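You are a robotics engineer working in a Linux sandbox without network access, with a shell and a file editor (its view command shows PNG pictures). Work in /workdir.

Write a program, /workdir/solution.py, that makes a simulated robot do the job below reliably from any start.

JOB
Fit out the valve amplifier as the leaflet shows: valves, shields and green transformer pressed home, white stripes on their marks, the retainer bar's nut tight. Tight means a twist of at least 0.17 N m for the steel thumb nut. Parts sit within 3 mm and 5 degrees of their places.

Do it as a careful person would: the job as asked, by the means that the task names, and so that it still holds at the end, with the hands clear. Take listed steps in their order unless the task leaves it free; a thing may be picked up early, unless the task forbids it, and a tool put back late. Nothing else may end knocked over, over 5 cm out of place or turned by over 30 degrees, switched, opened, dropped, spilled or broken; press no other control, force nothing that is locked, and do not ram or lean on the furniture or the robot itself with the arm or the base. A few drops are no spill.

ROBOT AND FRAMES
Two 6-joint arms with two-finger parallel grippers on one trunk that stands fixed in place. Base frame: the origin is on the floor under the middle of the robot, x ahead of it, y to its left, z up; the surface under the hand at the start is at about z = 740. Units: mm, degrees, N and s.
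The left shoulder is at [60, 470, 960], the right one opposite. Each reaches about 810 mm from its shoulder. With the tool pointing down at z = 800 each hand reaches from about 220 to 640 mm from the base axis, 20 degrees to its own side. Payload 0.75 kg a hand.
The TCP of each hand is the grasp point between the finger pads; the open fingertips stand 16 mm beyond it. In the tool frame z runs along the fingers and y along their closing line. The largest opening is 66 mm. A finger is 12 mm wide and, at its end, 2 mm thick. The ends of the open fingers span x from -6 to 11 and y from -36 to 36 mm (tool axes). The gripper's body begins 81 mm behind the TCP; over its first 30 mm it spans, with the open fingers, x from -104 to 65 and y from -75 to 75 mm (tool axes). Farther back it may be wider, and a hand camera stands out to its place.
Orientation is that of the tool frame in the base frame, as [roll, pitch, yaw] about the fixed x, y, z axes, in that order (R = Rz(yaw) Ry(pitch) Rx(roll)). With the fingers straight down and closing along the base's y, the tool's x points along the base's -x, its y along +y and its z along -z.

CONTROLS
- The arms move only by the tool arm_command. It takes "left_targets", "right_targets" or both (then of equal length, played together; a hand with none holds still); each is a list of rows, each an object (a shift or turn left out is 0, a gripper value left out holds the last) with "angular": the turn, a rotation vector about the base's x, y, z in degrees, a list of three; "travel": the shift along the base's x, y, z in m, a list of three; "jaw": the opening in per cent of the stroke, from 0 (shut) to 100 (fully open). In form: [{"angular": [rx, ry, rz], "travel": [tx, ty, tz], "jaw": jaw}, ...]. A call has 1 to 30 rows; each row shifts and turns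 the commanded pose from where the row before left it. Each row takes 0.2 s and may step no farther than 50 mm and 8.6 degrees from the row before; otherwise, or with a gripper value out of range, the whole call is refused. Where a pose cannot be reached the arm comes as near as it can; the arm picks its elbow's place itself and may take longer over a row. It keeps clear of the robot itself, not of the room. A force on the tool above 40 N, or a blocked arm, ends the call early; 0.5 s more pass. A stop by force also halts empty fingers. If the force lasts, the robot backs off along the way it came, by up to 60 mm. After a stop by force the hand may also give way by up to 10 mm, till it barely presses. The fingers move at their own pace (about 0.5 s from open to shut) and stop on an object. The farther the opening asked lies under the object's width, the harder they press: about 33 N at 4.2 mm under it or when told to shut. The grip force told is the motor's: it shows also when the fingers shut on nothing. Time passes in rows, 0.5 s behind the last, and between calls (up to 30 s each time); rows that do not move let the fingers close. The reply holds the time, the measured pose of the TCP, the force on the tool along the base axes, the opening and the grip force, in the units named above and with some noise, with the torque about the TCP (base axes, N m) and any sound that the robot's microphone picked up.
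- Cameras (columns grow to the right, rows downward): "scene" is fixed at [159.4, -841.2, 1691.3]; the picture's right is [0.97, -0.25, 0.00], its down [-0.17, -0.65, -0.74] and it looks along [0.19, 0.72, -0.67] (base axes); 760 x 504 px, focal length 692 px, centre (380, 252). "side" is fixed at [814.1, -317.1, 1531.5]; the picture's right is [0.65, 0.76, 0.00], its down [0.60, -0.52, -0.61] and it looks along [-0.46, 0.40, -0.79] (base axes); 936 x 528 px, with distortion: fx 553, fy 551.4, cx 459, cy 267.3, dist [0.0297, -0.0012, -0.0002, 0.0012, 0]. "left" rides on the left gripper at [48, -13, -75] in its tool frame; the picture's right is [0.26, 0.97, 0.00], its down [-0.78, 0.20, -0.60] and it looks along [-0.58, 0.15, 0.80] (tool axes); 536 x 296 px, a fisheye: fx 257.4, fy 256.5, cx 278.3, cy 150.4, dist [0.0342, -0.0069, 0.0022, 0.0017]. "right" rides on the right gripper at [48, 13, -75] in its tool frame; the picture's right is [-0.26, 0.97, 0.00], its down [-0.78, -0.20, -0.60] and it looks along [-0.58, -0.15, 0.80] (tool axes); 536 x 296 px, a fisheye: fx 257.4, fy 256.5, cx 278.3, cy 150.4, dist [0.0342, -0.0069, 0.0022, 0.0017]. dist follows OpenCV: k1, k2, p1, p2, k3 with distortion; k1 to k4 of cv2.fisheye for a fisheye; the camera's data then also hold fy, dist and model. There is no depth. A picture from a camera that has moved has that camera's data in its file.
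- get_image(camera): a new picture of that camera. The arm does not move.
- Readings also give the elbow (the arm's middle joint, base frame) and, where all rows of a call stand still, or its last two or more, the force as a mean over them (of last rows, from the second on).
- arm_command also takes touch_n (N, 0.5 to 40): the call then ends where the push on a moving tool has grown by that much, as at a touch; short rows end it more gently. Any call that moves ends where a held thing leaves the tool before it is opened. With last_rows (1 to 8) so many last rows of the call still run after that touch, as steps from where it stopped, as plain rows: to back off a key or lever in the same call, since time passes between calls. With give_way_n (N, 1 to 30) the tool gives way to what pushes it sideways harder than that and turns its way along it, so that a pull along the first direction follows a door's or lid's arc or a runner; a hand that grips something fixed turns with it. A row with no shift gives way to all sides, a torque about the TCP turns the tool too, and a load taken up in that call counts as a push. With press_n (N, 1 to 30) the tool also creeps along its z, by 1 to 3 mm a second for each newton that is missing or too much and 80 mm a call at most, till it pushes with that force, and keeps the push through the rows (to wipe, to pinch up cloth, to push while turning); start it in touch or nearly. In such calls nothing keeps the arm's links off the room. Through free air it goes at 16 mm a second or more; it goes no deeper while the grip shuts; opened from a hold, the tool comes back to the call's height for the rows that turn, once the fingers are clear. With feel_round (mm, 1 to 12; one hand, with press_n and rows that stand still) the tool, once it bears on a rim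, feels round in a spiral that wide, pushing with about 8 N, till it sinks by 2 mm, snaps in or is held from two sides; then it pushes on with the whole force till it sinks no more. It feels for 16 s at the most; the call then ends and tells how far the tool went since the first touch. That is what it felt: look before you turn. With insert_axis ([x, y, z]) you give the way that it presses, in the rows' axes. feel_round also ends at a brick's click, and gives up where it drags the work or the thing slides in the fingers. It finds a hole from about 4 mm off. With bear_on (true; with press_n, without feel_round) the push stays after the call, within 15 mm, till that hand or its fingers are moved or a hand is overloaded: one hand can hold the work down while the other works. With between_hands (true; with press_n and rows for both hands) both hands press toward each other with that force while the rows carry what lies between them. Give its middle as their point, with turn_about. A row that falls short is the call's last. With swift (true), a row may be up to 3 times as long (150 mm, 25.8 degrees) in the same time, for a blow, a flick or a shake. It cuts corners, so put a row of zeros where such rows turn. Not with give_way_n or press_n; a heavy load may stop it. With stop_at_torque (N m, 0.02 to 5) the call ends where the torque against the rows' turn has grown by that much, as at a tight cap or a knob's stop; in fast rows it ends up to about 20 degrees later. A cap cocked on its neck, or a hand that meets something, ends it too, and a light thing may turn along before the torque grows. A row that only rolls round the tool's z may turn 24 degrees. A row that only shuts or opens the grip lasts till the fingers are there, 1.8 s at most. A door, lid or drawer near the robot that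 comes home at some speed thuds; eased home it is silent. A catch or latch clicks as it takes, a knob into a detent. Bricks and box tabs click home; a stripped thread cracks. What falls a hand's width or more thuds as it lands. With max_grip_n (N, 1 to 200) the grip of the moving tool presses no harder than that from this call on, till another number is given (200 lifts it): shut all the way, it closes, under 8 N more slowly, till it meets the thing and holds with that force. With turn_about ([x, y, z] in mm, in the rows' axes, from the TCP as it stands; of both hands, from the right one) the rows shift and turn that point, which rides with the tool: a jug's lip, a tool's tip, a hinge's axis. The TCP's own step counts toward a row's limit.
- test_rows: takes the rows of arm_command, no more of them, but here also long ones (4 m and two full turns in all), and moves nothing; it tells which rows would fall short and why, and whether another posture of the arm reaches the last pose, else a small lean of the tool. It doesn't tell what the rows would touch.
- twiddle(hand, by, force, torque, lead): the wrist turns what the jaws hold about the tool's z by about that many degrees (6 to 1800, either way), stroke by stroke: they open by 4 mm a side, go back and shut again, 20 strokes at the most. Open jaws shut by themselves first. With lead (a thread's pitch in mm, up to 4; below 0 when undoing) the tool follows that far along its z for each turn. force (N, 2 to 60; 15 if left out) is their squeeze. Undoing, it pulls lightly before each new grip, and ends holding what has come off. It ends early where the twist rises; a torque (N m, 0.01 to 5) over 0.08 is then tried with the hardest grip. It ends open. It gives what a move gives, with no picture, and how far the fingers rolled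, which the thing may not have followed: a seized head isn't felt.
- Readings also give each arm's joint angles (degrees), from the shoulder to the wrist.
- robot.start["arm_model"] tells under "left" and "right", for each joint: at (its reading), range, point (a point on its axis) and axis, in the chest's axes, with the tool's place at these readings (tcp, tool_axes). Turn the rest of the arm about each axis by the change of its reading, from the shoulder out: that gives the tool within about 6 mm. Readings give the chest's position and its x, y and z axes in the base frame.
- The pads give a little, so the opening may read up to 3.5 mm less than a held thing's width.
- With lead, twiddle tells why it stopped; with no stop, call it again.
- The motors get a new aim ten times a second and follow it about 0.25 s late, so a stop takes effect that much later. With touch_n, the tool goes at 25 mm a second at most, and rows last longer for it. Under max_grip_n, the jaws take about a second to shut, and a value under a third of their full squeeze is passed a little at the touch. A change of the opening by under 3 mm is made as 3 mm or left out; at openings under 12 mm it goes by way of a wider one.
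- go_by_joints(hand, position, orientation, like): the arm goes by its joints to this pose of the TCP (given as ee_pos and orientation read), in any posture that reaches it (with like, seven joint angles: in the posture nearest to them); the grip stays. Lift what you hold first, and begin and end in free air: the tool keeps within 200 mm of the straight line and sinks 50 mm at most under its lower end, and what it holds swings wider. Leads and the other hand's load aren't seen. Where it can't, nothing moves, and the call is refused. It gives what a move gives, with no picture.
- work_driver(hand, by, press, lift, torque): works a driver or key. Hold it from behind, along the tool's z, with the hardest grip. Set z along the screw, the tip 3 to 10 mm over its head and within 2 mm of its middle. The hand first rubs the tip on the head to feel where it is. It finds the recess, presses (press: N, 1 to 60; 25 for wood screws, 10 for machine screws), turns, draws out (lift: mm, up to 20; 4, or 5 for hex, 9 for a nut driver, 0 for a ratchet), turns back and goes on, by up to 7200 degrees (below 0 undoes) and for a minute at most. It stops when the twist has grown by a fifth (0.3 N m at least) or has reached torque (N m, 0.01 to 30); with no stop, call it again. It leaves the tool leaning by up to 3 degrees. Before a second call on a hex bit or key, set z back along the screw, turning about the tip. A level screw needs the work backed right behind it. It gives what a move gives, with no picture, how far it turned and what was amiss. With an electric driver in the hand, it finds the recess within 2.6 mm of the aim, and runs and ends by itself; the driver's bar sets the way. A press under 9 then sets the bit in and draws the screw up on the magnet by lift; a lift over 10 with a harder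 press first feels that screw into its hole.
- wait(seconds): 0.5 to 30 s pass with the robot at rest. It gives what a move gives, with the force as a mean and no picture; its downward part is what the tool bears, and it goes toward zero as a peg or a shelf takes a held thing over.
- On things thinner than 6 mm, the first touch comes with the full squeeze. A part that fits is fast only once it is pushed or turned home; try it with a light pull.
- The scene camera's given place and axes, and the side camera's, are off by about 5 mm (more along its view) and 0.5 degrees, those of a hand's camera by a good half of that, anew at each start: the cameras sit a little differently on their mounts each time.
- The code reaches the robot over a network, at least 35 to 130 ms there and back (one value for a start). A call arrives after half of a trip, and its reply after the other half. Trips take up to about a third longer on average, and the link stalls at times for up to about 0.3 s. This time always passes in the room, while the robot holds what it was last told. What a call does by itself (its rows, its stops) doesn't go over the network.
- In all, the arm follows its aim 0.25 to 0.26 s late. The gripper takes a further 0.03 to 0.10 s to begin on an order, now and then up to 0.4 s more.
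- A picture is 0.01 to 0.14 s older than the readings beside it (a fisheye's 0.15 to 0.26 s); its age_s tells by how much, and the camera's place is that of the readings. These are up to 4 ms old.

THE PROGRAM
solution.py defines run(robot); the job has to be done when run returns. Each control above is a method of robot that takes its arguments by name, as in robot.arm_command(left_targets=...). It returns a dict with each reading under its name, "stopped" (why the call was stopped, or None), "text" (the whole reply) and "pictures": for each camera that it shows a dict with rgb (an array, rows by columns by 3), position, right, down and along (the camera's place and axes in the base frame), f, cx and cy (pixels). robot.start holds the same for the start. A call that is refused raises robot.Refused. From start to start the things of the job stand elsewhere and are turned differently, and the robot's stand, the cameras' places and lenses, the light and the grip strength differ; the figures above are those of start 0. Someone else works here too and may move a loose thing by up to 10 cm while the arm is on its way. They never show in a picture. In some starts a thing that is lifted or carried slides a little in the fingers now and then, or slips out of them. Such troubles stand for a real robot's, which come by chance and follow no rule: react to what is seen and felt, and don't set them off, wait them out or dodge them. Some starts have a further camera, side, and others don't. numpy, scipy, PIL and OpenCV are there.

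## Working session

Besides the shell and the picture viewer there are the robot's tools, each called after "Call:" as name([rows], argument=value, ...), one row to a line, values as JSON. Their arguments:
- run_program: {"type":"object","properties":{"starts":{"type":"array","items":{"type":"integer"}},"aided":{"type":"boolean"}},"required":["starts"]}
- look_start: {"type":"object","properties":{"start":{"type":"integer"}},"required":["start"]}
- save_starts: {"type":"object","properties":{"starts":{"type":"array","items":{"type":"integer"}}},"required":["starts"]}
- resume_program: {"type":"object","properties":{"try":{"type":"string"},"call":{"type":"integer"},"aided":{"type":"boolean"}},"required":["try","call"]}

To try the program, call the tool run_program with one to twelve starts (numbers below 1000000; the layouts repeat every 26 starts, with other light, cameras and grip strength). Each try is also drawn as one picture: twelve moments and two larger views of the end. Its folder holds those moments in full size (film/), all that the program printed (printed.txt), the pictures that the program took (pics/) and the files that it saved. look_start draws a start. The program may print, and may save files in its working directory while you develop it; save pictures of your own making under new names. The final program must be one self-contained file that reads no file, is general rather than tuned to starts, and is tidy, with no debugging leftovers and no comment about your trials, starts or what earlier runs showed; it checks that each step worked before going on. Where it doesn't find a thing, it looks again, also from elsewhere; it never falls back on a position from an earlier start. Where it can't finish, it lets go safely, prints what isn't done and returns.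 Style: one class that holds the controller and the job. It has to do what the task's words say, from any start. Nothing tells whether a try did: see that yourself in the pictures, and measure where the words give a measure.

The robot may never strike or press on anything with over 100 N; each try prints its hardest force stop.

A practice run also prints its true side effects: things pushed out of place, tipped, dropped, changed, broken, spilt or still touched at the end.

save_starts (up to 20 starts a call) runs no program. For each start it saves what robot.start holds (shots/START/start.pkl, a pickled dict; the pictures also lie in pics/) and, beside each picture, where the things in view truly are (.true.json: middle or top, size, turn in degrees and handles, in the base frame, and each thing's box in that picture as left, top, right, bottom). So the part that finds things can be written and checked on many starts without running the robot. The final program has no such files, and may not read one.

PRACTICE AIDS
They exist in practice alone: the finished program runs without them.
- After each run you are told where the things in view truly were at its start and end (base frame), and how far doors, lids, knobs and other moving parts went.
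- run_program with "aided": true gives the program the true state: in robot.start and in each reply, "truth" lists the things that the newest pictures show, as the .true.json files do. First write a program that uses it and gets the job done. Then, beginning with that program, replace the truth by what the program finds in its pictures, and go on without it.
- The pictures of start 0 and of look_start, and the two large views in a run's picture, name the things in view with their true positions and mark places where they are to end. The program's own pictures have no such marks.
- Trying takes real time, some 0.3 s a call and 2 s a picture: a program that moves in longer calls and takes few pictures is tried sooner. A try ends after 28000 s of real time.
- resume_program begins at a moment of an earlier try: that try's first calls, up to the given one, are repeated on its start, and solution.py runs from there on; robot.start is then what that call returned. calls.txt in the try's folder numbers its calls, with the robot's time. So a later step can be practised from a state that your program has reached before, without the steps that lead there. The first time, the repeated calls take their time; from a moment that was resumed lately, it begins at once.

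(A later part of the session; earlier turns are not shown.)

```bash
cd /workdir; cat src/40_survey.py; cat dev/e18.py dev/harness.py
```

```text
    # ---------------------------------------------------------------- the survey

    def park(self, arm):
        self.follow(arm, self.swing(arm, self.joints_for(arm, np.array([370.0, -430.0 * arm.sign, 1080.0]), attitude(0.0, 10.0))))

    def viewpoint(self, arm, target, heading, lean, distance, off=20.0):
        """Joint angles from which the camera has the target above the fingers, leaning no more than needed."""
        outward = bearing(target - arm.shoulder)
        for share in np.linspace(0.0, 1.0, 21):
            axes = attitude(heading + share * wrap(outward - heading), lean + share * (45.0 - lean))
            place = target - axes @ (distance * spin(1, -off)[:, 2] + (48.0, 0.0, -75.0))
            place[2] = max(place[2], 950.0)
            if self.inverse(arm, place, axes)[1] < 565.0:
                return self.joints_for(arm, place, axes)
        return None

    def visit(self, arm, target, *how):
        joints = self.viewpoint(arm, np.array(target, float), *how)
        if joints is None:
            return []
        self.follow(arm, self.swing(arm, joints), rest=2)
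        return [self.look(arm)]

    def sweep(self, arm, turn=0.0):
        """Views of this arm's half of the bench."""
        views = []
        for row, (y, heading) in enumerate(((215.0, 15.0), (90.0, 40.0), (-35.0, 20.0))):
            for x in (290.0, 400.0, 510.0, 630.0)[::-1 if row % 2 else 1]:
                views += self.visit(arm, (x, -y * arm.sign, TABLE), (heading + turn) * arm.sign, -12.0, 310.0)
        return views

    def circle_round(self, arm, target, aside=0.0):
        """Views of one place from four sides."""
        outward, views = bearing(target - arm.shoulder), []
        for turn, lean, distance in ((55, -10, 270), (15, 35, 240), (-35, 25, 250), (-60, -10, 270)):
            views += self.visit(arm, target, outward - (turn + aside) * arm.sign, lean, distance, 24.0)
        return views

    def sure_sightings(self, views):
        """The sightings of the amplifier, one for each view, that leave no doubt."""
        sightings = []
        for view in views:
            self.place_view(view)
            guess = self.search_amp([view], bearing(self.amp[1][:, 0]) + np.arange(-8.0, 9.0, 4.0))
            sightings.append(self.sight_amp([view], guess, (10, 3), (6, 3, 2, 1.5)))
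            view.layers.clear()
        return [sighting for sighting in sightings if sighting.share > 0.75 and sighting.count > 100]

    def look_over(self, arm):
        """Views of the bench and round the amplifier, till this arm has sighted it often enough."""
        views = self.sweep(arm)
        for view in views[::4]:
            self.sight_fingers(view)
        self.amp = self.amp if self.sightings else self.search_amp(views)
        sure = self.sure_sightings(views)
        for aside in (0.0, 18.0, -18.0):
            self.amp = min((one.amp for one in sure), key=lambda amp: sum(np.linalg.norm(other.amp[0] - amp[0]) for other in sure), default=self.amp)
            more = self.circle_round(arm, np.append(self.amp[0][:2], DECK), aside)
            views, sure = views + more, sure + self.sure_sightings(more)
            if len(sure) >= 6:
                break
            self.amp = self.search_amp(more or views)
        for sighting in sure:
            if np.linalg.norm(sighting.amp[0] - np.median([other.amp[0] for other in sure], axis=0)) < 45.0:
                self.add_sighting(sighting)
        self.park(arm)
        return views

    def survey(self):
        """Looks the bench over with both hands, finds the amplifier and calibrates the arms on it."""
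        self.park(self.arms["right"])
        views = [view for arm in self.arms.values() for view in self.look_over(arm)]
        if not self.sightings:
            raise Trouble("the amplifier was not found")
        self.calibrate()
        self.calibrate()
        for view in views:
            self.place_view(view)
        return views

    def follow_amp(self, views):
        """Finds the amplifier again, in case it has been moved, and with it the parts that sit in it."""
        views = sorted(views, key=lambda view: np.linalg.norm(self.project(view, self.amp[0]) - (view.centre[0], 90.0)))[:10]
        best = max((self.sight_amp(views, guess, (10, 3), (7, 4, 2, 1.5)) for guess in (self.amp, self.search_amp(views))), key=lambda found: found.share)
        if best.share > 0.45 and np.linalg.norm(best.amp[0] - self.amp[0]) + np.linalg.norm(untwist(best.amp[1] @ self.amp[1].T)) > 4.0:
            old, self.amp = self.amp, (np.append(best.amp[0][:2], DECK), spin(2, bearing(best.amp[1][:, 0])))
            turn = self.amp[1] @ old[1].T
            for part in self.parts:
                if part.seat:
                    self.put_at(part, self.amp[0] + turn @ (part.foot - old[0]), turn @ part.frame)

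    def find_loose(self, views):
        """Adds the missing parts that these views show, and reads their stripes; a part that stands high may hide the nut."""
        known = len(self.parts)
        self.find_parts(views, (self.front + 5.0, self.back - 10.0), (self.middle - 290.0, self.middle + 290.0))
        for part in self.parts[known:]:
            self.read_stripe(part, self.showing(views, part.foot + TELLTALES[part.kind][0] * part.frame[:, 2]))
        for part in sorted(self.loose(), key=lambda part: -part.foot[2]):
            perched = part.kind != "bar" and not self.lies(part) and part.foot[2] > TABLE + 9.0 and self.distance(part.foot[None], self.fixtures)[0] > 0.0
            if perched and not any(other.kind == "nut" for other in self.parts):
                self.parts.append(self.new_part("nut", np.append(part.foot[:2], TABLE), np.eye(3), 0.0))

    def look_again(self):
        """Looks the bench over anew, each time from other sides, for what has moved or is missing."""
        views, self.rounds = [], self.rounds + 1
        for arm in self.arms.values():
            self.retire(arm)
        for arm in (arm for arm in self.arms.values() if not arm.holds):
            self.set_jaw(arm, STROKE)
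            views += self.sweep(arm, (0.0, -25.0, 25.0)[self.rounds % 3])
            for place in self.lost:
                views += self.circle_round(arm, np.append(place[:2], TABLE + 20.0))
            self.park(arm)
        self.lost = []
        self.follow_amp(views)
        for part in self.loose():
            near = self.showing(views, part.foot + TELLTALES[part.kind][0] * part.frame[:, 2])
            if all(part is not arm.holds for arm in self.arms.values()) and len(near) > 2 and not self.confirm(part, near, 3):
                self.parts = [other for other in self.parts if other is not part]
        self.find_loose(views)
def checkpoint(robot):
    import glob, re
    t = robot.start['t']; best = None
    for p in sorted(glob.glob(f'/workdir/runs/*_start{here()}/printed.txt'), reverse=True):
        for name, call, tt in re.findall(r'dump (\S+) call (\d+) t (\S+)', open(p).read()):
            if abs(float(tt) - t) < .051: return load(robot, os.path.dirname(p) + f'/{name}.pkl')
def run(robot):
    watch(); t0 = time.time()
    if robot.start['t'] > 1:
        F, d = checkpoint(robot); upgrade(F)
        if not F.parts: F.take_stock(d['views'])
        if not F.failures: F.failures = dict.fromkeys(d['steps'], 0)
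        F.failures = dict.fromkeys(F.failures, 0)
        del d
    else:
        F = Fitter(Spy(robot)); Log.quiet = True; views = F.survey(); dump(F, 'survey', views=views); Log.quiet = False; Log.views = []
        F.take_stock(views); del views
    try:
        F.work()
    except Exception:
        traceback.print_exc()
    dump(F, f'm{Log.k}', views=Log.views)
    F.withdraw()
    print('END', {k: v for k, v in F.failures.items() if v}, 'left', [s for s in F.failures if not F.filled(*s)], 'real %.0f cpu %.0f' % (time.time() - t0, time.process_time()))
import pickle, time, traceback, os
np.set_printoptions(precision=2, suppress=True, linewidth=170)
class Spy:
    def __init__(s, robot, first=0):
        s.r = robot; s.start = robot.start; s.Refused = robot.Refused; s.n = first; s.log = []; s.trace = None; s.truth = robot.start.get('truth')
    def __getattr__(s, name):
        def call(**kw):
            o = getattr(s.r, name)(**kw); s.n += 1
            if 'heard' in o.get('text', ''): print('   HEARD', s.n, [l for l in o['text'].split('\n') if 'heard' in l])
            if o.get('stopped') and 'torque' not in o['stopped']: print('   STOPPED', s.n, o['stopped'][:90])
            if s.trace and name == 'arm_command': s.trace(o)
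            if o.get('truth'): s.truth = o['truth']
            s.log.append((s.n, name, kw, {k: v for k, v in o.items() if k != 'pictures'}))
            return o
        return call
def slim(F, views):
    for v in views:
        v.layers = {}
def dump(F, name, **extra):
    d = {k: v for k, v in F.__dict__.items() if k != 'robot'}
    class P(pickle.Pickler):
        def reducer_override(self, o):
            if type(o) is Record and hasattr(o, 'layers'):
                st = dict(o.__dict__); st['layers'] = {}; st['rgb'] = np.clip(o.rgb, 0, 255).astype(np.uint8)
                return Record, (), st
            return NotImplemented
    P(open(name + '.pkl', 'wb')).dump(dict(state=d, call=F.robot.n, log=F.robot.log, **extra)); F.robot.log = []
    print('dump', name, 'call', F.robot.n, 't', F.reply['t'])
def load(robot, path):
    d = pickle.load(open(path, 'rb')); F = Fitter.__new__(Fitter); F.__dict__.update(d['state']); F.robot = Spy(robot, d['call'])
    F.outlines = {}
    if not hasattr(F, 'field'): F.field = np.full(FIELD_SIZE, 99.0, np.float32)
    for a in F.arms.values():
        if not hasattr(a, 'aim'): a.aim = a.joints + a.lead; a.slid = np.zeros(6)
    for v in list(d.get('views', [])) + [s.view for s in F.sightings]:
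        if v.rgb is not None: v.rgb = np.clip(np.rint(v.rgb), 0, 255).astype(np.uint8)
    return F, d
def truth_things(s):
    import glob, json
    th = {}
    for f in glob.glob(f'/workdir/shots/{s%26}/pics/*.true.json'):
        for t in json.load(open(f))['things']: th[(t['name'], tuple(t['centre']))] = t
    return list(th.values())
def from_truth(F, s):
    th = truth_things(s); a = [t for t in th if t['name'] == 'valve amplifier'][0]
    off = F.on_amp(0, 1, DECK)[:2] - a['centre'][:2]; F.parts = []; F.fixtures = []; F.body = F.body_cloud(); F.back = 680.
    for t in th:
        k = {'large valve': 'large', 'small valve': 'small', 'green transformer': 'green', 'valve shield': 'shield', 'steel thumb nut': 'nut', 'retainer bar': 'bar'}.get(t['name'])
        c = np.array(t['centre'], float) + [*off, 0]; z = t['size']
        if k and k != 'bar': F.parts.append(Record(kind=k, c=c, t=t, solid=np.array([*c[:2], 0, 0, 0, z[0] / 2 if t['tilt'] < 45 else 30, t['foot_top_z'][1]])))
        elif k: F.parts.append(Record(kind=k, c=c, t=t, solid=np.array([*c[:2], t['yaw'], z[0] / 2, z[1] / 2, 0, t['foot_top_z'][1]])))
        elif t['name'] != 'valve amplifier': F.fixtures.append(np.array([*c[:2], t['yaw'], z[0] / 2, z[1] / 2, 0, t['foot_top_z'][1]]))
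def recal(F):
    old = F.sightings; F.sightings = []
    for g in old: F.add_sighting(F.sight_amp(g.view, F.amp, (4, 2), (4, 2, 1.5)))
    F.calibrate(); F.calibrate()
def near(F, x, y): return min(F.parts, key=lambda p: np.hypot(p.c[0] - x, p.c[1] - y))
def closeup(F, arm, target, turn, lean, dist, off=22):
    target = np.array(target, float); axes = attitude(bearing(target - arm.shoulder) + turn, lean)
    for d in np.arange(dist, 300, 8.):
        place = target - axes @ (d * np.array([-np.sin(np.radians(off)), 0, np.cos(np.radians(off))]) + (48, 0, -75))
        if F.inverse(arm, place, axes)[1] < 580 and F.clearance(arm, place, axes, arm.gap, F.solids(arm.holds), arm.holds and arm.holds.cloud) > 12:
            return F.joints_for(arm, place, axes)
def show(F, arm, tag=''):
    p, A = F.tool_pose(arm); r = F.reply; s = arm.side
    extra = [l for l in r['text'].split('\n') if not any(k in l for k in ('_ee_pos', '_orientation', '_force', '_torque', '_gripper', 'joint angles', '_elbow', 'chest', 'mean force', 'joints allow', 'stopped in')) and not l.startswith('t:')]
    print(f'{tag:10s} #{F.robot.n} t{r["t"]:.1f} pad', p + A @ PAD, 'lean %.1f roll %.1f head %.1f' % (np.degrees(np.arccos(-A[2, 2])), np.degrees(A[2, 1]), bearing(A[:, 1]) - 90), 'F', np.array(r[s + '_force']), 'tq %.1f %.1f Tz %.2f Tt %.2f' % (*tq_of(F, arm)[1:3], r[s + '_torque'][2], r[s + '_torque'] @ A[:, 2]), 'gap', arm.gap, r[s + '_gripper_force'], r['stopped'] or '', ' | '.join(extra))
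def at(point, axes): return np.array(point, float) - axes @ PAD, axes
def lead_for(F, arm, force, point, joints=None):
    joints = arm.joints if joints is None else joints
    _, _, pts, dirs = F.forward(arm, joints + F.offsets(arm, joints))
    tq = np.sum(dirs * np.cross(point - pts, force), axis=1) / 1000
    return tq / STIFFNESS + np.clip(tq / STIFFNESS * 3, -FRICTION, FRICTION)
def tru(F, name):
    F.robot.get_image(camera='side')
    c = min((F.tool_pose(a)[0] for a in F.arms.values()), key=lambda p: p[2])
    for t in sorted([t for t in F.robot.truth if name in t['name']], key=lambda t: np.linalg.norm(t['centre'] - c))[:1]: print('   truth', t['name'], t['centre'], t['yaw'], t['tilt'], t['foot_top_z'])
def cloud_for(arm, F, c, r, z0, z1):
    p, A = F.tool_pose(arm); pts = np.vstack([F.circle((c[0], c[1], z), r, 8)[0] for z in np.linspace(z0, z1, 5)]); return (pts - p) @ A
def slopes_of(F, arm, point):
    _, _, pts, dirs = F.forward(arm, arm.joints + F.offsets(arm, arm.joints))
    return np.radians(np.cross(dirs, point - pts).T)
def fine_change(F, arm, point, shift):
    S = slopes_of(F, arm, point) * (1, 1, 0, 1, 1, 0)
    return np.linalg.solve(S.T @ S + np.diag([0.05, 0.05, 1, 0.2, 0.05, 1]), S.T @ shift)
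def bear(F, arm, point, base, force):
    tq = np.degrees(slopes_of(F, arm, point)).T @ (-UP * force) / 1000
    return base + tq / STIFFNESS + FRICTION * (0, 1, 0, 0, 0, 0)
def true_of(F, name, c):
    F.robot.get_image(camera='side')
    return sorted([t for t in F.robot.truth if name in t['name']], key=lambda t: np.linalg.norm(np.array(t['centre'][:2]) - c[:2]))[0]
def xpick(F, arm, p, heading, lean, h, gap, views, r):
    c = p.c[:2]; A = attitude(heading, lean); foot, top = p.t['foot_top_z']
    F.travel(arm, F.joints_for(arm, *at([*c, top + 30], A))); F.set_jaw(arm, gap)
    F.move(arm, *at([*c, foot + h], A)); F.settle(arm, PAD, np.array([*c, foot + h])); show(F, arm, 'at'); views.append(F.look(arm))
    F.set_jaw(arm, 0); show(F, arm, 'shut'); views.append(F.look(arm))
    p.cloud = cloud_for(arm, F, c, r, foot, top); arm.holds = p; h = F.spot(arm)[2] - foot
    F.move(arm, *at([*c, foot + h + 60], A)); show(F, arm, 'up'); views.append(F.look(arm))
    return h
def xseek(F, arm, s, G, drop=2.5, calls=8, force=2.5, grow=1.2, r0=1.0):
    base = arm.joints + fine_change(F, arm, s, G - F.spot(arm) - 2.5 * UP)
    F.send(arm, [bear(F, arm, s, base, 1.5)], rest=2); out = [F.spot(arm) - G]; k = 0
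    while F.spot(arm)[2] > G[2] - drop and k < calls:
        aims = []
        for u in np.arange(4 * k, 4 * k + 4) + 1:
            ch = fine_change(F, arm, s, (r0 + u / 12 * grow) * compass(np.array(u * 30.)))
            aims.append(bear(F, arm, s, base, force) + ch + np.sign(ch) * FRICTION * (1, 0, 0, 1, 1, 0) * .7)
        F.send(arm, aims); k += 1; out.append(F.spot(arm) - G)
    print('   seek', *[o.round(1) for o in out])
def xpress(F, arm, s, name, forces=(4, 8, 12, 15, 18, 21, 24, 27, 30)):
    base = arm.joints.copy()
    for f in forces:
        F.send(arm, [bear(F, arm, s, base, f)], rest=2); show(F, arm, f'f{f}')
        if 'heard' in F.reply['text'] or F.reply['stopped']: break
    tru(F, name)
    F.send(arm, [arm.joints], rest=2); show(F, arm, 'relax')
def parts_from_truth(F):
    for p in F.parts:
        t = p.t; p.frame = spin(2, t['yaw']); p.foot = np.array([*p.c[:2], t['foot_top_z'][0]]); p.solid = F.solid_of(p.kind, p.foot, p.frame); p.home = None
def xmove(F, p, foot, frame, views, skip=()):
    so = F.solids(p); src = F.grip_tables(p.kind, p.foot, p.frame, so)
    so2 = F.solids(p, *skip); so2 = so2[(np.hypot(*(so2[:, :2] - foot[:2]).T) > 2) | (so2[:, 6] < 803) | (p.kind == 'bar')]
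    dst = F.grip_tables(p.kind, foot, frame, so2); m = F.best_move(src, dst); arm = m.arm; sh = SHAPES[p.kind]
    i, j = m.source.merit[m.index].argmax(), m.target.merit[m.index].argmax()
    P, A = m.source.places[m.index][i], m.source.axes[m.index][i]; P2, A2 = m.target.places[m.index][j], m.target.axes[m.index][j]
    print(p.kind, arm.side, 'merit %.1f' % m.merit, sh.grips[m.index[0]], LEANS[m.index[1]], bearing(A[:, 1]) - 90, bearing(A2[:, 1]) - 90)
    pad = np.array([PAD[0], 0, sh.depth])
    F.travel(arm, F.joints_for(arm, *F.raised(arm, F.joints_for(arm, P, A), P[2] + sh.height - sh.grips[m.index[0]][1] + 30))); F.set_jaw(arm, 2 * sh.radius + 16); views.append(F.look(arm))
    F.move(arm, P + 6 * UP, A); F.settle(arm, pad, P + A @ pad); show(F, arm, 'at'); views.append(F.look(arm))
    F.set_jaw(arm, 0); show(F, arm, 'shut'); views.append(F.look(arm))
    P, A1 = F.tool_pose(arm); p.cloud = (p.foot + F.cloud_of(p.kind) @ p.frame.T - P) @ A1; arm.holds = p
    p.infoot = (p.foot - P) @ A1; p.infoot[1] = 0
    F.move(arm, *F.raised(arm, arm.joints, P[2] + 50)); views.append(F.look(arm))
    return arm, A2
def xhover(F, arm, p, goal, A, views, name, up=25):
    F.travel(arm, F.joints_for(arm, goal + up * UP - A @ p.infoot, A), rest=2); views.append(F.look(arm))
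    F.move(arm, goal + 4 * UP - A @ p.infoot, A); F.settle(arm, p.infoot, goal + 3 * UP, 0.4); show(F, arm, 'near'); views.append(F.look(arm)); tru(F, name)
    return F.spot(arm) - 3 * UP
def xdone(F, arm, p, foot, frame, views, name):
    F.set_jaw(arm, 2 * SHAPES[p.kind].radius + 12); arm.holds = None; p.foot, p.frame = foot, frame; p.solid = F.solid_of(p.kind, foot, frame); views.append(F.look(arm))
    F.move(arm, *F.raised(arm, arm.joints, p.solid[6] + 40)); tru(F, name); views.append(F.look(arm))
def orbit(F, arm, centre, angle, step=5., rise=0., start=None):
    joints = arm.joints if start is None else start; P, A = F.tool_pose(arm, joints); path = []
    n = int(abs(angle) / step) + 1
    for u in np.arange(1, n + 1) / n:
        R = spin(2, angle * u); joints = F.joints_for(arm, centre + R @ (P - centre) + UP * rise * u, R @ A, joints); path.append(joints)
    return path
def xset(F, arm, p, foot, A, views, name):
    G = xhover(F, arm, p, foot, A, views, name)
    for k in range(4):
        pass; show(F, arm, 'down')
        if F.spot(arm)[2] < G[2] + .7: break
    tru(F, name); F.send(arm, [arm.joints]); xdone(F, arm, p, foot, np.eye(3), views, name)
def xinsert(F, arm, p, q, A, views, name, press=True):
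    s = F.on_amp(*q, RIM + 1); G = xhover(F, arm, p, s, A, views, name)
    xseek(F, arm, s, G); show(F, arm, 'sought'); tru(F, name); views.append(F.look(arm))
    if press: xpress(F, arm, s, name)

def tracer(F, arm):
    def t(o):
        keep = (arm.joints, F.reply); F.take_readings(o); show(F, arm, '  .'); arm.joints, F.reply = keep
    F.robot.trace = t

def tq_of(F, arm):
    P, A, pts, dirs = F.forward(arm, arm.joints); r = F.reply
    return -np.sum(dirs * (np.array(r[arm.side + '_torque']) + np.cross(P - 200 * A[:, 2] - pts, r[arm.side + '_force']) / 1000), 1)


def fmt(x, n=1): return np.array2string(np.round(np.asarray(x, float), n), separator=',').replace(' ', '')
class Log:
    depth = 0; views = []; quiet = False; nut = False; k = 0; cap = 6; fit = Record(share=0., change=np.zeros(6))
def watch():
    def hook(name, after, before=None):
        f = getattr(Fitter, name)
        def g(self, *a, **k):
            n = getattr(self.robot, 'n', 0); st = before(self, *a, **k) if before else None
            try: r = f(self, *a, **k)
            except Trouble as e: print(f'  {name} raised: {e}'); raise
            m = after(self, r, st, *a, **k)
            if m and not Log.quiet: print(f'  #{self.robot.n} {name}({self.robot.n - n}) {m}')
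            return r
        setattr(Fitter, name, g)
    def look(F, r, st, arm): Log.views.append(r); r.tag = len(Log.views) - 1; r.held = None
    hook('look', look)
    def nm(F, r, st, kind, spot):
        if r.merit < -90: return f'==== {kind} {spot}: {r.part.kind} at {fmt(r.part.foot, 0)} NO MOVE'
        ax = r.part.frame.T @ r.axes
        return f'==== {kind} {spot}: {r.part.kind} at {fmt(r.part.foot, 0)} {r.arm.side} merit {r.merit:.1f} lean {np.degrees(np.arctan2(np.cross(ax[:, 1], UP) @ ax[:, 2], -ax[2, 2])):.0f} head {bearing(r.axes[:, 1]) - 90:.0f} h {((r.place + r.axes @ PAD - r.part.foot) @ r.part.frame)[2]:.0f} aside {r.aside and fmt(r.aside[0], 0)} t {F.reply["t"]:.0f}'
    hook('next_move', nm)
    def cf(F, r, st, part, views, steps):
        views[-1].held = (part.kind, part.foot, part.frame)
        return f'v{views[-1].tag} score {part.score:.2f} moved {fmt(part.foot - st)} z {part.foot[2]:.1f} tilt {fmt(np.degrees(part.frame[:2, 2]))}'
    hook('confirm', cf, lambda F, part, views, steps: part.foot)
    def fit(F, r, st, *a, **k): Log.fit0 = getattr(Log, 'fit', r); Log.fit = r
    hook('fit', fit)
    def ins(F, r, st, arm, carried=True):
        p = arm.holds; r.held = (p.kind, p.foot, p.frame)
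        return f'v{r.tag} share {Log.fit0.share:.2f}/{Log.fit.share:.2f} change {fmt((Log.fit0 if carried else Log.fit).change[:5])} gap {arm.gap}' + (f' SLIP {fmt(p.gripped[0] - st[0])}' if p.gripped is not st else '')
    hook('inspect', ins, lambda F, arm, *a: arm.holds.gripped)
    hook('read_stripe', lambda F, r, st, part, *a: part.kind in STRIPES and f'doubt {part.doubt:.1f} dir {bearing(part.frame[:, 0]):.1f} true {tdir(F, part)}')
    def sa(F, r, st, *a, **k): Log.sight = r
    hook('sight_amp', sa)
    def sg(F, r, st, views):
        r = views[-1].amp = views[-1].arm.amp
        return f'fit {Log.fit.share:.2f} share {Log.sight.share:.2f} n {Log.sight.count} off {fmt(r[0] - F.amp[0])} {fmt(untwist(r[1] @ F.amp[1].T))}' + err(F, views[-1].arm, r)
    def err(F, arm, amp):
        p = arm.holds; T = F.robot.truth
        if not T or not p: return ''
        a = [t for t in T if t['name'] == 'valve amplifier']; foot, frame = F.held_pose(arm); c = foot + frame[:, 2] * SHAPES[p.kind].height / 2
        q = sorted([t for t in T if NAMES[p.kind].split()[0] in t['name']], key=lambda t: np.linalg.norm(t['centre'] - c))
        if not a or not q: return ''
        a, q = a[0], q[0]; tr = spin(2, -a['yaw']) @ (np.array(q['centre']) - [*a['centre'][:2], DECK]) + (0, 1, 0); es = (c - amp[0]) @ amp[1]
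        return f' | true-est (tool x,y,z) {fmt((amp[1] @ (tr - es)) @ spin(2, bearing(F.tool_pose(arm)[1][:, 1]) - 90))} tilt {q["tilt"]} est {fmt(np.degrees((amp[1].T @ frame)[:2, 2]))}'
    hook('sight_again', sg)
    def se(F, r, st, arm, point, goal, within=1.2, height=1.8):
        m = F.spot(arm, point) - goal
        if np.hypot(*m[:2]) > within or abs(m[2]) > height: return 'MISS ' + fmt(m)
    hook('settle', se)
    hook('touch_down', lambda F, r, st, arm, point, goal, *a: fmt(F.spot(arm, point) - goal))
    hook('regrip', lambda F, r, st, arm, foot, frame, angle: f'{angle:.0f} gap {arm.gap}')
    hook('aim_over', lambda F, r, st, arm, point, goal: fmt(F.spot(arm, point) - goal))
    hook('seek', lambda F, r, st, arm, point, goal, *a: f'{r} {fmt(F.spot(arm, point) - goal)}')
    hook('hop', lambda F, r, st, arm, point, goal, *a: f'{r} {fmt(F.spot(arm, point) - goal)}')
    hook('lower', lambda F, r, st, arm, point, goal, *a: not r and f'{r} {fmt(F.spot(arm, point) - goal)}')
    hook('press', lambda F, r, st, arm, goal: f'{bool(arm.holds.home)} {fmt(F.spot(arm, arm.holds.inside[0]) - goal)} turn {F.turn_of(arm, arm.holds, F.home_pose(arm.holds.kind, arm.holds.seat, arm.amp)[1]):.1f} from {st:.1f}', lambda F, arm, goal: F.turn_of(arm, arm.holds, F.home_pose(arm.holds.kind, arm.holds.seat, arm.amp)[1]))
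    def sw(F, r, st, arm, foot, frame, angle, **k):
        m = f'{angle:.1f} turn {F.turn_of(arm, arm.holds, frame):.1f} off {fmt(F.spot(arm, arm.holds.inside[0]) - foot)} Tz {F.reply[arm.side + "_torque"][2]:.2f}'
        if arm.holds.kind == 'nut' and F.robot.truth and Log.nut:
            F.robot.get_image(camera='side'); m += ' ' + ' '.join(f"{t['name'][:9]} {fmt(t['centre'], 0)} {t['yaw']}" for t in F.robot.truth if t['name'][:5] in ('steel', 'retai') or 'valve ampl' in t['name']) + ' large ' + str([t['centre'][2] for t in F.robot.truth if 'large' in t['name']])
        return m
    hook('swivel', sw)
    def pre(F, kind, spot):
        if sum(F.failures.values()) > Log.cap: raise RuntimeError('cap')
        dump(F, f'm{Log.k}', views=Log.views); Log.views = []; Log.k += 1
    def state(F, r, st, kind, spot):
        return 'state ' + ' '.join(f"{t['name'][:2] + t['name'].split()[-1][:2]}:{t['centre'][2]:.0f}" + (f"/{t['yaw']:.0f}" if t['name'][:2] in ('la', 'gr', 're') or 'ampl' in t['name'] else '') + (f"~{t['tilt']}" if t['tilt'] else '') for t in F.robot.truth or [] if t['centre'][2] > 815 and t['name'][:5] in ('large', 'small', 'green', 'valve', 'retai', 'steel'))
    hook('advance', state, pre)
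    hook('look_again', lambda F, r, st: ' '.join(f'{p.kind}{fmt(p.foot, 0)}{p.score:.2f}' for p in F.loose()))
    hook('take_stock', lambda F, r, st, views: ' '.join(f'{p.kind}{fmt(p.foot, 0)}{p.score:.2f}' for p in F.loose()))
    def sm(F, r, st, part):
        Log.views[-1].held = (part.kind, Log.fit.foot, Log.fit.frame); a = [t['yaw'] for t in F.robot.truth or [] if 'ampl' in t['name']]; q = tdir(F, part)
        return f'{r:.1f} fit {Log.fit.share:.2f} true {wrap(q[0] + 90 - a[0]) if a and q else None}'
    hook('stripe_miss', sm)
    hook('lookout', lambda F, r, st, part: f'{part.kind} {r.arm.side} score {r.score:.2f}')
    sus = Fitter.suspect
    Fitter.suspect = staticmethod(lambda parts: (print('   SUSPECTS', [(p.kind, p.seat) for p in parts]), sus(parts)))
    hook('stroke', lambda F, r, st, arm, foot, frame, angle: r and f'STOP {F.reply["stopped"]} turned {wrap(F.turn_of(arm, arm.holds, frame) - st):.0f} ' + sw(F, r, st, arm, foot, frame, angle), lambda F, arm, foot, frame, angle: F.turn_of(arm, arm.holds, frame))
def tdir(F, p):
    q = sorted([t for t in F.robot.truth or [] if NAMES[p.kind].split()[0] in t['name']], key=lambda t: np.linalg.norm(t['centre'] - p.foot - 30 * UP))
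    return q and (wrap(q[0]['yaw'] - 90), q[0]['tilt'])
def upgrade(F):
    for k, v in dict(lost=[], rounds=0, failures={}).items(): F.__dict__.setdefault(k, v)
    F.pops = []
    for p in F.parts:
        if not hasattr(p, 'doubt'): p.doubt = 5. if p.stripe_known else np.inf
        p.doubt = min(p.doubt, GUESS)
        for k, v in dict(seat=p.home, others=None, turned=0., tried=[], merit=0., sense=0.3).items(): p.__dict__.setdefault(k, v)
    for a in F.arms.values():
        a.__dict__.setdefault('amp', F.amp)
        if not hasattr(a, 'view'): a.view = [s.view for s in F.sightings if s.view.arm is a][-1]
def here():
    return int(os.getcwd().split('start')[-1].split('_')[0])
```

```bash
cd /workdir/dev; export PYTHONPATH=$PYTHONPATH:.; python3 tr5.py 048_start42 218 250; cd ..; grep -v "^dump" runs/048_start42/printed.txt | cut -c1-200 | sed -n 30,110p
```

```text
m5
view 2
218 image [('large v', [561.0, 21.0, 840.0], 0)]
  #118 confirm(0) v2 score 1.09 moved [0.,-0.,-0.1] z 751.7 tilt [-0.2,-0.1]
  #118 read_stripe(0) doubt 1.3 dir -129.2 true (-129.0, 0)
  #122 inspect(1) v3 share 0.71/0.71 change [0.,0.4,-0.4,-0.5,-0.] gap 31.1
  #124 inspect(1) v4 share 0.73/0.80 change [-0.,-1.1,-0.7,-0.1,-0.1] gap 31.1
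  #129 touch_down(4) [1.5,1.1,11.4]
  #132 advance(25) state vaam:822/-176
  #132 lookout(0) large right score 1.05
  #134 confirm(0) v0 score 0.96 moved [0.9,1.3,0.6] z 740.0 tilt [0.1,-0.]
  #134 read_stripe(0) doubt 1.6 dir -156.7 true (-157.0, 0)
  #134 next_move(0) ==== large (0.0, 41.0): large at [457.,-79.,740.] right merit 2.2 lean 65 head -239 h 59 aside None t 234
  #137 confirm(0) v1 score 0.79 moved [-0.9,1.,-0.1] z 739.9 tilt [-0.1,-0.3]
  #143 confirm(0) v2 score 0.68 moved [0.7,-2.2,0.3] z 740.2 tilt [-0.1,-0.1]
  #143 read_stripe(0) doubt 1.6 dir -156.7 true (-157.0, 0)
  #144 settle(1) MISS [-0.4,1.2,-0.1]
  #147 inspect(1) v3 share 0.48/0.60 change [-0.3,0.8,0.4,0.1,-0.] gap 31.1
  #149 inspect(1) v4 share 0.54/0.60 change [0.1,-0.3,0.1,-0.3,0.] gap 31.1
  #149 sight_again(0) fit 0.60 share 0.93 n 112 off [-0.6,-0.7,0.6] [0.2,-0.2,0.1] | true-est (tool x,y,z) [-1.3,-0.4,0.2] tilt 37 est [-33.9,-5.2]
  #151 inspect(1) v5 share 0.54/0.52 change [0.1,-0.1,0.9,-1.,0.] gap 31.1
  #151 sight_again(0) fit 0.52 share 0.90 n 112 off [-0.6,-0.7,0.5] [0.3,-0.2,0.2] | true-est (tool x,y,z) [0.1,-0.,-0.5] tilt 1 est [0.4,-0.3]
  #155 aim_over(3) [0.7,1.1,3.2]
  #161 touch_down(6) [0.6,-1.,-1.7]
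  #164 touch_down(3) [-0.5,-0.3,2.4]
  #165 inspect(1) v6 share 0.52/0.37 change [-0.,-0.3,0.6,0.3,-0.] gap 31.1
  #165 read_stripe(0) doubt 1.9 dir 95.2 true (94.0, 1)
  #167 touch_down(2) [0.1,0.2,2.1]
   HEARD 171 ['heard: snap']
  #171 press(4) True [-1.1,0.4,-1.5] turn 0.2 from 0.4
  #174 lookout(0) large left score 0.98
  #178 sight_again(0) fit 0.37 share 0.76 n 191 off [0.5,-1.,0.1] [-0.5,-0.2,0.]
  #178 read_stripe(0) doubt 1.7 dir 93.5 true (93.0, 0)
  #178 stripe_miss(4) -1.0 fit 0.65 true -1.0
  #178 advance(46) state vaam:822/-176 lava:840/-177
  #178 next_move(0) ==== small (-78.0, -41.0): small at [681.,-210.,740.] right merit 9.6 lean 35 head 45 h 27 aside [445.,-81.,740.] t 308
  #183 confirm(0) v0 score 1.00 moved [0.3,0.2,-0.6] z 739.9 tilt [-0.1,-0.2]
  #190 confirm(0) v1 score 0.97 moved [-0.6,-0.3,0.6] z 740.5 tilt [-0.1,-0.3]
  #194 inspect(1) v2 share 0.77/0.77 change [0.,0.5,0.5,0.7,0.] gap 19.2
  #196 inspect(1) v3 share 0.72/0.68 change [0.1,0.8,0.7,-0.1,0.] gap 19.2
  #201 touch_down(4) [0.9,0.2,12.3]
  #204 advance(26) state vaam:822/-176 lava:840/-177
  #204 next_move(0) ==== small (-78.0, -41.0): small at [446.,-81.,740.] left merit 9.5 lean 35 head -68 h 43 aside None t 350
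  #209 confirm(0) v0 score 0.88 moved [0.1,-0.9,-0.3] z 740.0 tilt [0.,0.1]
  #215 confirm(0) v1 score 0.91 moved [-0.,-0.4,0.3] z 740.2 tilt [0.1,0.2]
  #218 inspect(1) v2 share 0.76/0.76 change [0.1,-0.4,0.1,0.5,-0.] gap 19.6
  #220 inspect(1) v3 share 0.70/0.70 change [0.1,0.2,0.,-0.,-0.] gap 19.6
  #220 sight_again(0) fit 0.70 share 0.82 n 75 off [-0.8,0.5,0.1] [0.,0.3,0.1] | true-est (tool x,y,z) [-2.3,0.4,1.1] tilt 1 est [-0.1,-0.5]
  #222 inspect(1) v4 share 0.73/0.73 change [0.1,0.4,-0.6,-0.1,-0.] gap 19.6
  #222 sight_again(0) fit 0.73 share 0.78 n 115 off [-0.7,0.4,0.4] [0.1,0.4,0.2] | true-est (tool x,y,z) [-2.1,0.4,1.4] tilt 0 est [-0.1,-0.1]
  #227 aim_over(4) [1.1,-0.7,5.3]
  #231 touch_down(4) [-0.2,-0.9,2.7]
  #235 seek(4) True [-1.2,1.5,-5.4]
  #237 touch_down(2) [0.3,-0.3,0.7]
  #239 touch_down(2) [0.5,-0.3,2.]
  #247 press(8) False [-3.9,1.8,-5.1] turn -97.7 from -97.5
  advance raised: the small valve did not snap in
small valve: the small valve did not snap in
   STOPPED 248 stopped in row 2 (left hand): the force on the tool passed its limit at 40 N (the readings
small valve: the left arm was stopped: stopped in row 2 (left hand): the force on the tool passed its limit at 40 N (the readings are from after the stop); the commanded pose is now the measured one
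  #250 inspect(1) v5 share 0.49/0.55 change [0.1,-0.6,1.1,-0.1,-0.] gap 19.6
  #252 inspect(1) v0 share 0.51/0.63 change [0.1,-0.4,0.9,0.,-0.] gap 19.6
  #252 sight_again(0) fit 0.63 share 0.81 n 74 off [-0.8,0.6,0.3] [-0.2,0.1,0.] | true-est (tool x,y,z) [1.,0.9,5.1] tilt 12 est [-0.8,0.6]
  #254 inspect(1) v1 share 0.58/0.58 change [-0.1,-0.1,0.1,-0.2,0.1] gap 19.6
  #254 sight_again(0) fit 0.58 share 0.77 n 111 off [-0.6,0.3,0.3] [-0.1,0.4,0.1] | true-est (tool x,y,z) [1.1,0.6,5.6] tilt 14 est [0.3,-0.3]
  #262 aim_over(7) [1.8,-0.2,6.]
  #264 touch_down(2) [-2.8,1.,-1.2]
  #266 touch_down(2) [1.9,-1.5,2.]
  #268 touch_down(2) [2.6,0.2,2.2]
  #275 press(7) False [-10.2,7.4,-22.5] turn -98.0 from -97.6
  advance raised: the small valve did not snap in
small valve: the small valve did not snap in
  #277 inspect(1) v2 share 0.37/0.47 change [0.1,-0.7,1.,-1.7,-0.] gap 19.6
  #279 inspect(1) v0 share 0.28/0.29 change [0.1,-0.4,1.6,-0.,0.] gap 19.6
  #287 touch_down(7) [0.2,2.1,-4.3]
  #290 advance(13) state vaam:822/-176 lava:840/-177
  #290 next_move(0) ==== small (-26.0, -41.0): small at [379.,-94.,741.] left merit 9.8 lean 25 head -41 h 35 aside None t 470
  #293 confirm(0) v0 score 1.08 moved [-0.7,-0.,-1.2] z 739.9 tilt [-0.2,0.]
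  #299 confirm(0) v1 score 1.01 moved [0.1,-0.3,-0.2] z 739.8 tilt [-0.2,0.3]
  #303 inspect(1) v2 share 0.77/0.77 change [0.,-0.2,0.1,-0.3,-0.] gap 19.6
  #305 inspect(1) v3 share 0.68/0.75 change [0.1,-0.3,-0.2,-0.7,-0.] gap 19.6
  #305 sight_again(0) fit 0.75 share 0.93 n 152 off [0.,-0.,-0.4] [-0.5,-0.3,0.] | true-est (tool x,y,z) [-0.4,0.2,1.6] tilt 1 est [-0.8,0.]
  #307 inspect(1) v4 share 0.72/0.76 change [0.1,-0.2,-0.1,0.4,-0.1] gap 19.6
  #307 sight_again(0) fit 0.76 share 0.89 n 255 off [-0.,-0.1,-0.5] [-0.5,-0.3,0.1] | true-est (tool x,y,z) [-0.9,0.4,1.] tilt 0 est [0.8,0.9]Traceback (most recent call last):
  File "/workdir/dev/tr5.py", line 19, in <module>
    rel=(foot-F.on_amp(*q,RIM,amp))@R; up=(A@ins[1])[:,2]-amp[1][:,2]
                                                          ~~~^^^
TypeError: 'NoneType' object is not subscriptable
```

```bash
cd /workdir; grep -n "def new_part" -A6 src/35_parts.py; cat dev/ed.py; cat dev/t42.py | head -40
```

```text
163:    def new_part(self, kind, foot, frame, score, sense=0.0):
164-        part = Record(kind=kind, score=score, sense=sense, seat=None, home=None, others=None, doubt=GUESS, looked=np.zeros(360), moves=0, misses=0, tried=[], turned=0.0)
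165-        part.foot, part.frame, part.inside, part.gripped = foot, frame, (foot, frame), (foot, frame)
166-        part.solid = self.solid_of(kind, foot, frame) if kind in SHAPES else None
167-        return part
168-
169-    def candidates(self, views, kind, xs, ys, lying, solids):
def sub(path, old, new):
    path='/workdir/'+path; s=open(path).read(); assert s.count(old)==1, (path, s.count(old), old); open(path,'w').write(s.replace(old,new,1))
def fn(path, name, new):
    """replace a whole method"""
    import re
    path='/workdir/'+path; s=open(path).read()
    m=re.search(r'^(    @staticmethod\n)?    def '+name+r'\(.*?(?=^    def |^    @static|^    # ---|\Z)', s, re.S|re.M); assert m, name
    tail='\n' if m.end()<len(s) and new.strip() else ''
    open(path,'w').write(s[:m.start()]+(new.strip('\n')+'\n' if new.strip() else '')+tail+s[m.end():])
from lib import *
import re
for run in sorted(glob.glob('/workdir/runs/04[78]_start*')):
    T=open(run+'/printed.txt').read(); D=[(n,int(c)) for n,c in re.findall(r'dump (\S+) call (\d+)',T)]; cur=None
    for m in re.finditer(r'#(\d+) press\((\d+)\) (\w+)',T):
        b,n,ok=int(m[1]),int(m[2]),m[3]; kind=re.findall(r'==== \w+ .*?: (\w+) at',T[:m.start()])[-1]
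        name=next((x for x,c in D if c>=b),None)
        if name is None: continue
        if name!=cur: F,d=get(f'{run}/{name}.pkl'); cur=name
        L=[e for e in d['log'] if b-n<=e[0]<=b and e[1]=='arm_command']
        if len(L)<2: continue
        side='left' if 'left_targets' in L[-1][2] else 'right'; arm=F.arms[side]; P=[]
        for e in L: F.take_readings(e[3]); P.append(F.spot(arm))
        A=F.tool_pose(arm); out=unit((P[0]-arm.shoulder)*(1,1,0)); st=np.linalg.norm(A[0]-A[1][:,2]*HAND-arm.shoulder)
        dl=(np.array(P[1:])-P[0])@spin(2,bearing(out))
        print(run[-2:],b,kind.ljust(6),ok[0],'st %.0f lean %2.0f rel %4.0f'%(st,np.degrees(np.arccos(-A[1][2,2])),wrap(bearing(A[1][:,2])-bearing(out))),'x',fmt(dl[:,0]),'y',fmt(dl[-1,1]),'F %.0f'%np.linalg.norm(L[-1][3][side+'_force']))
```

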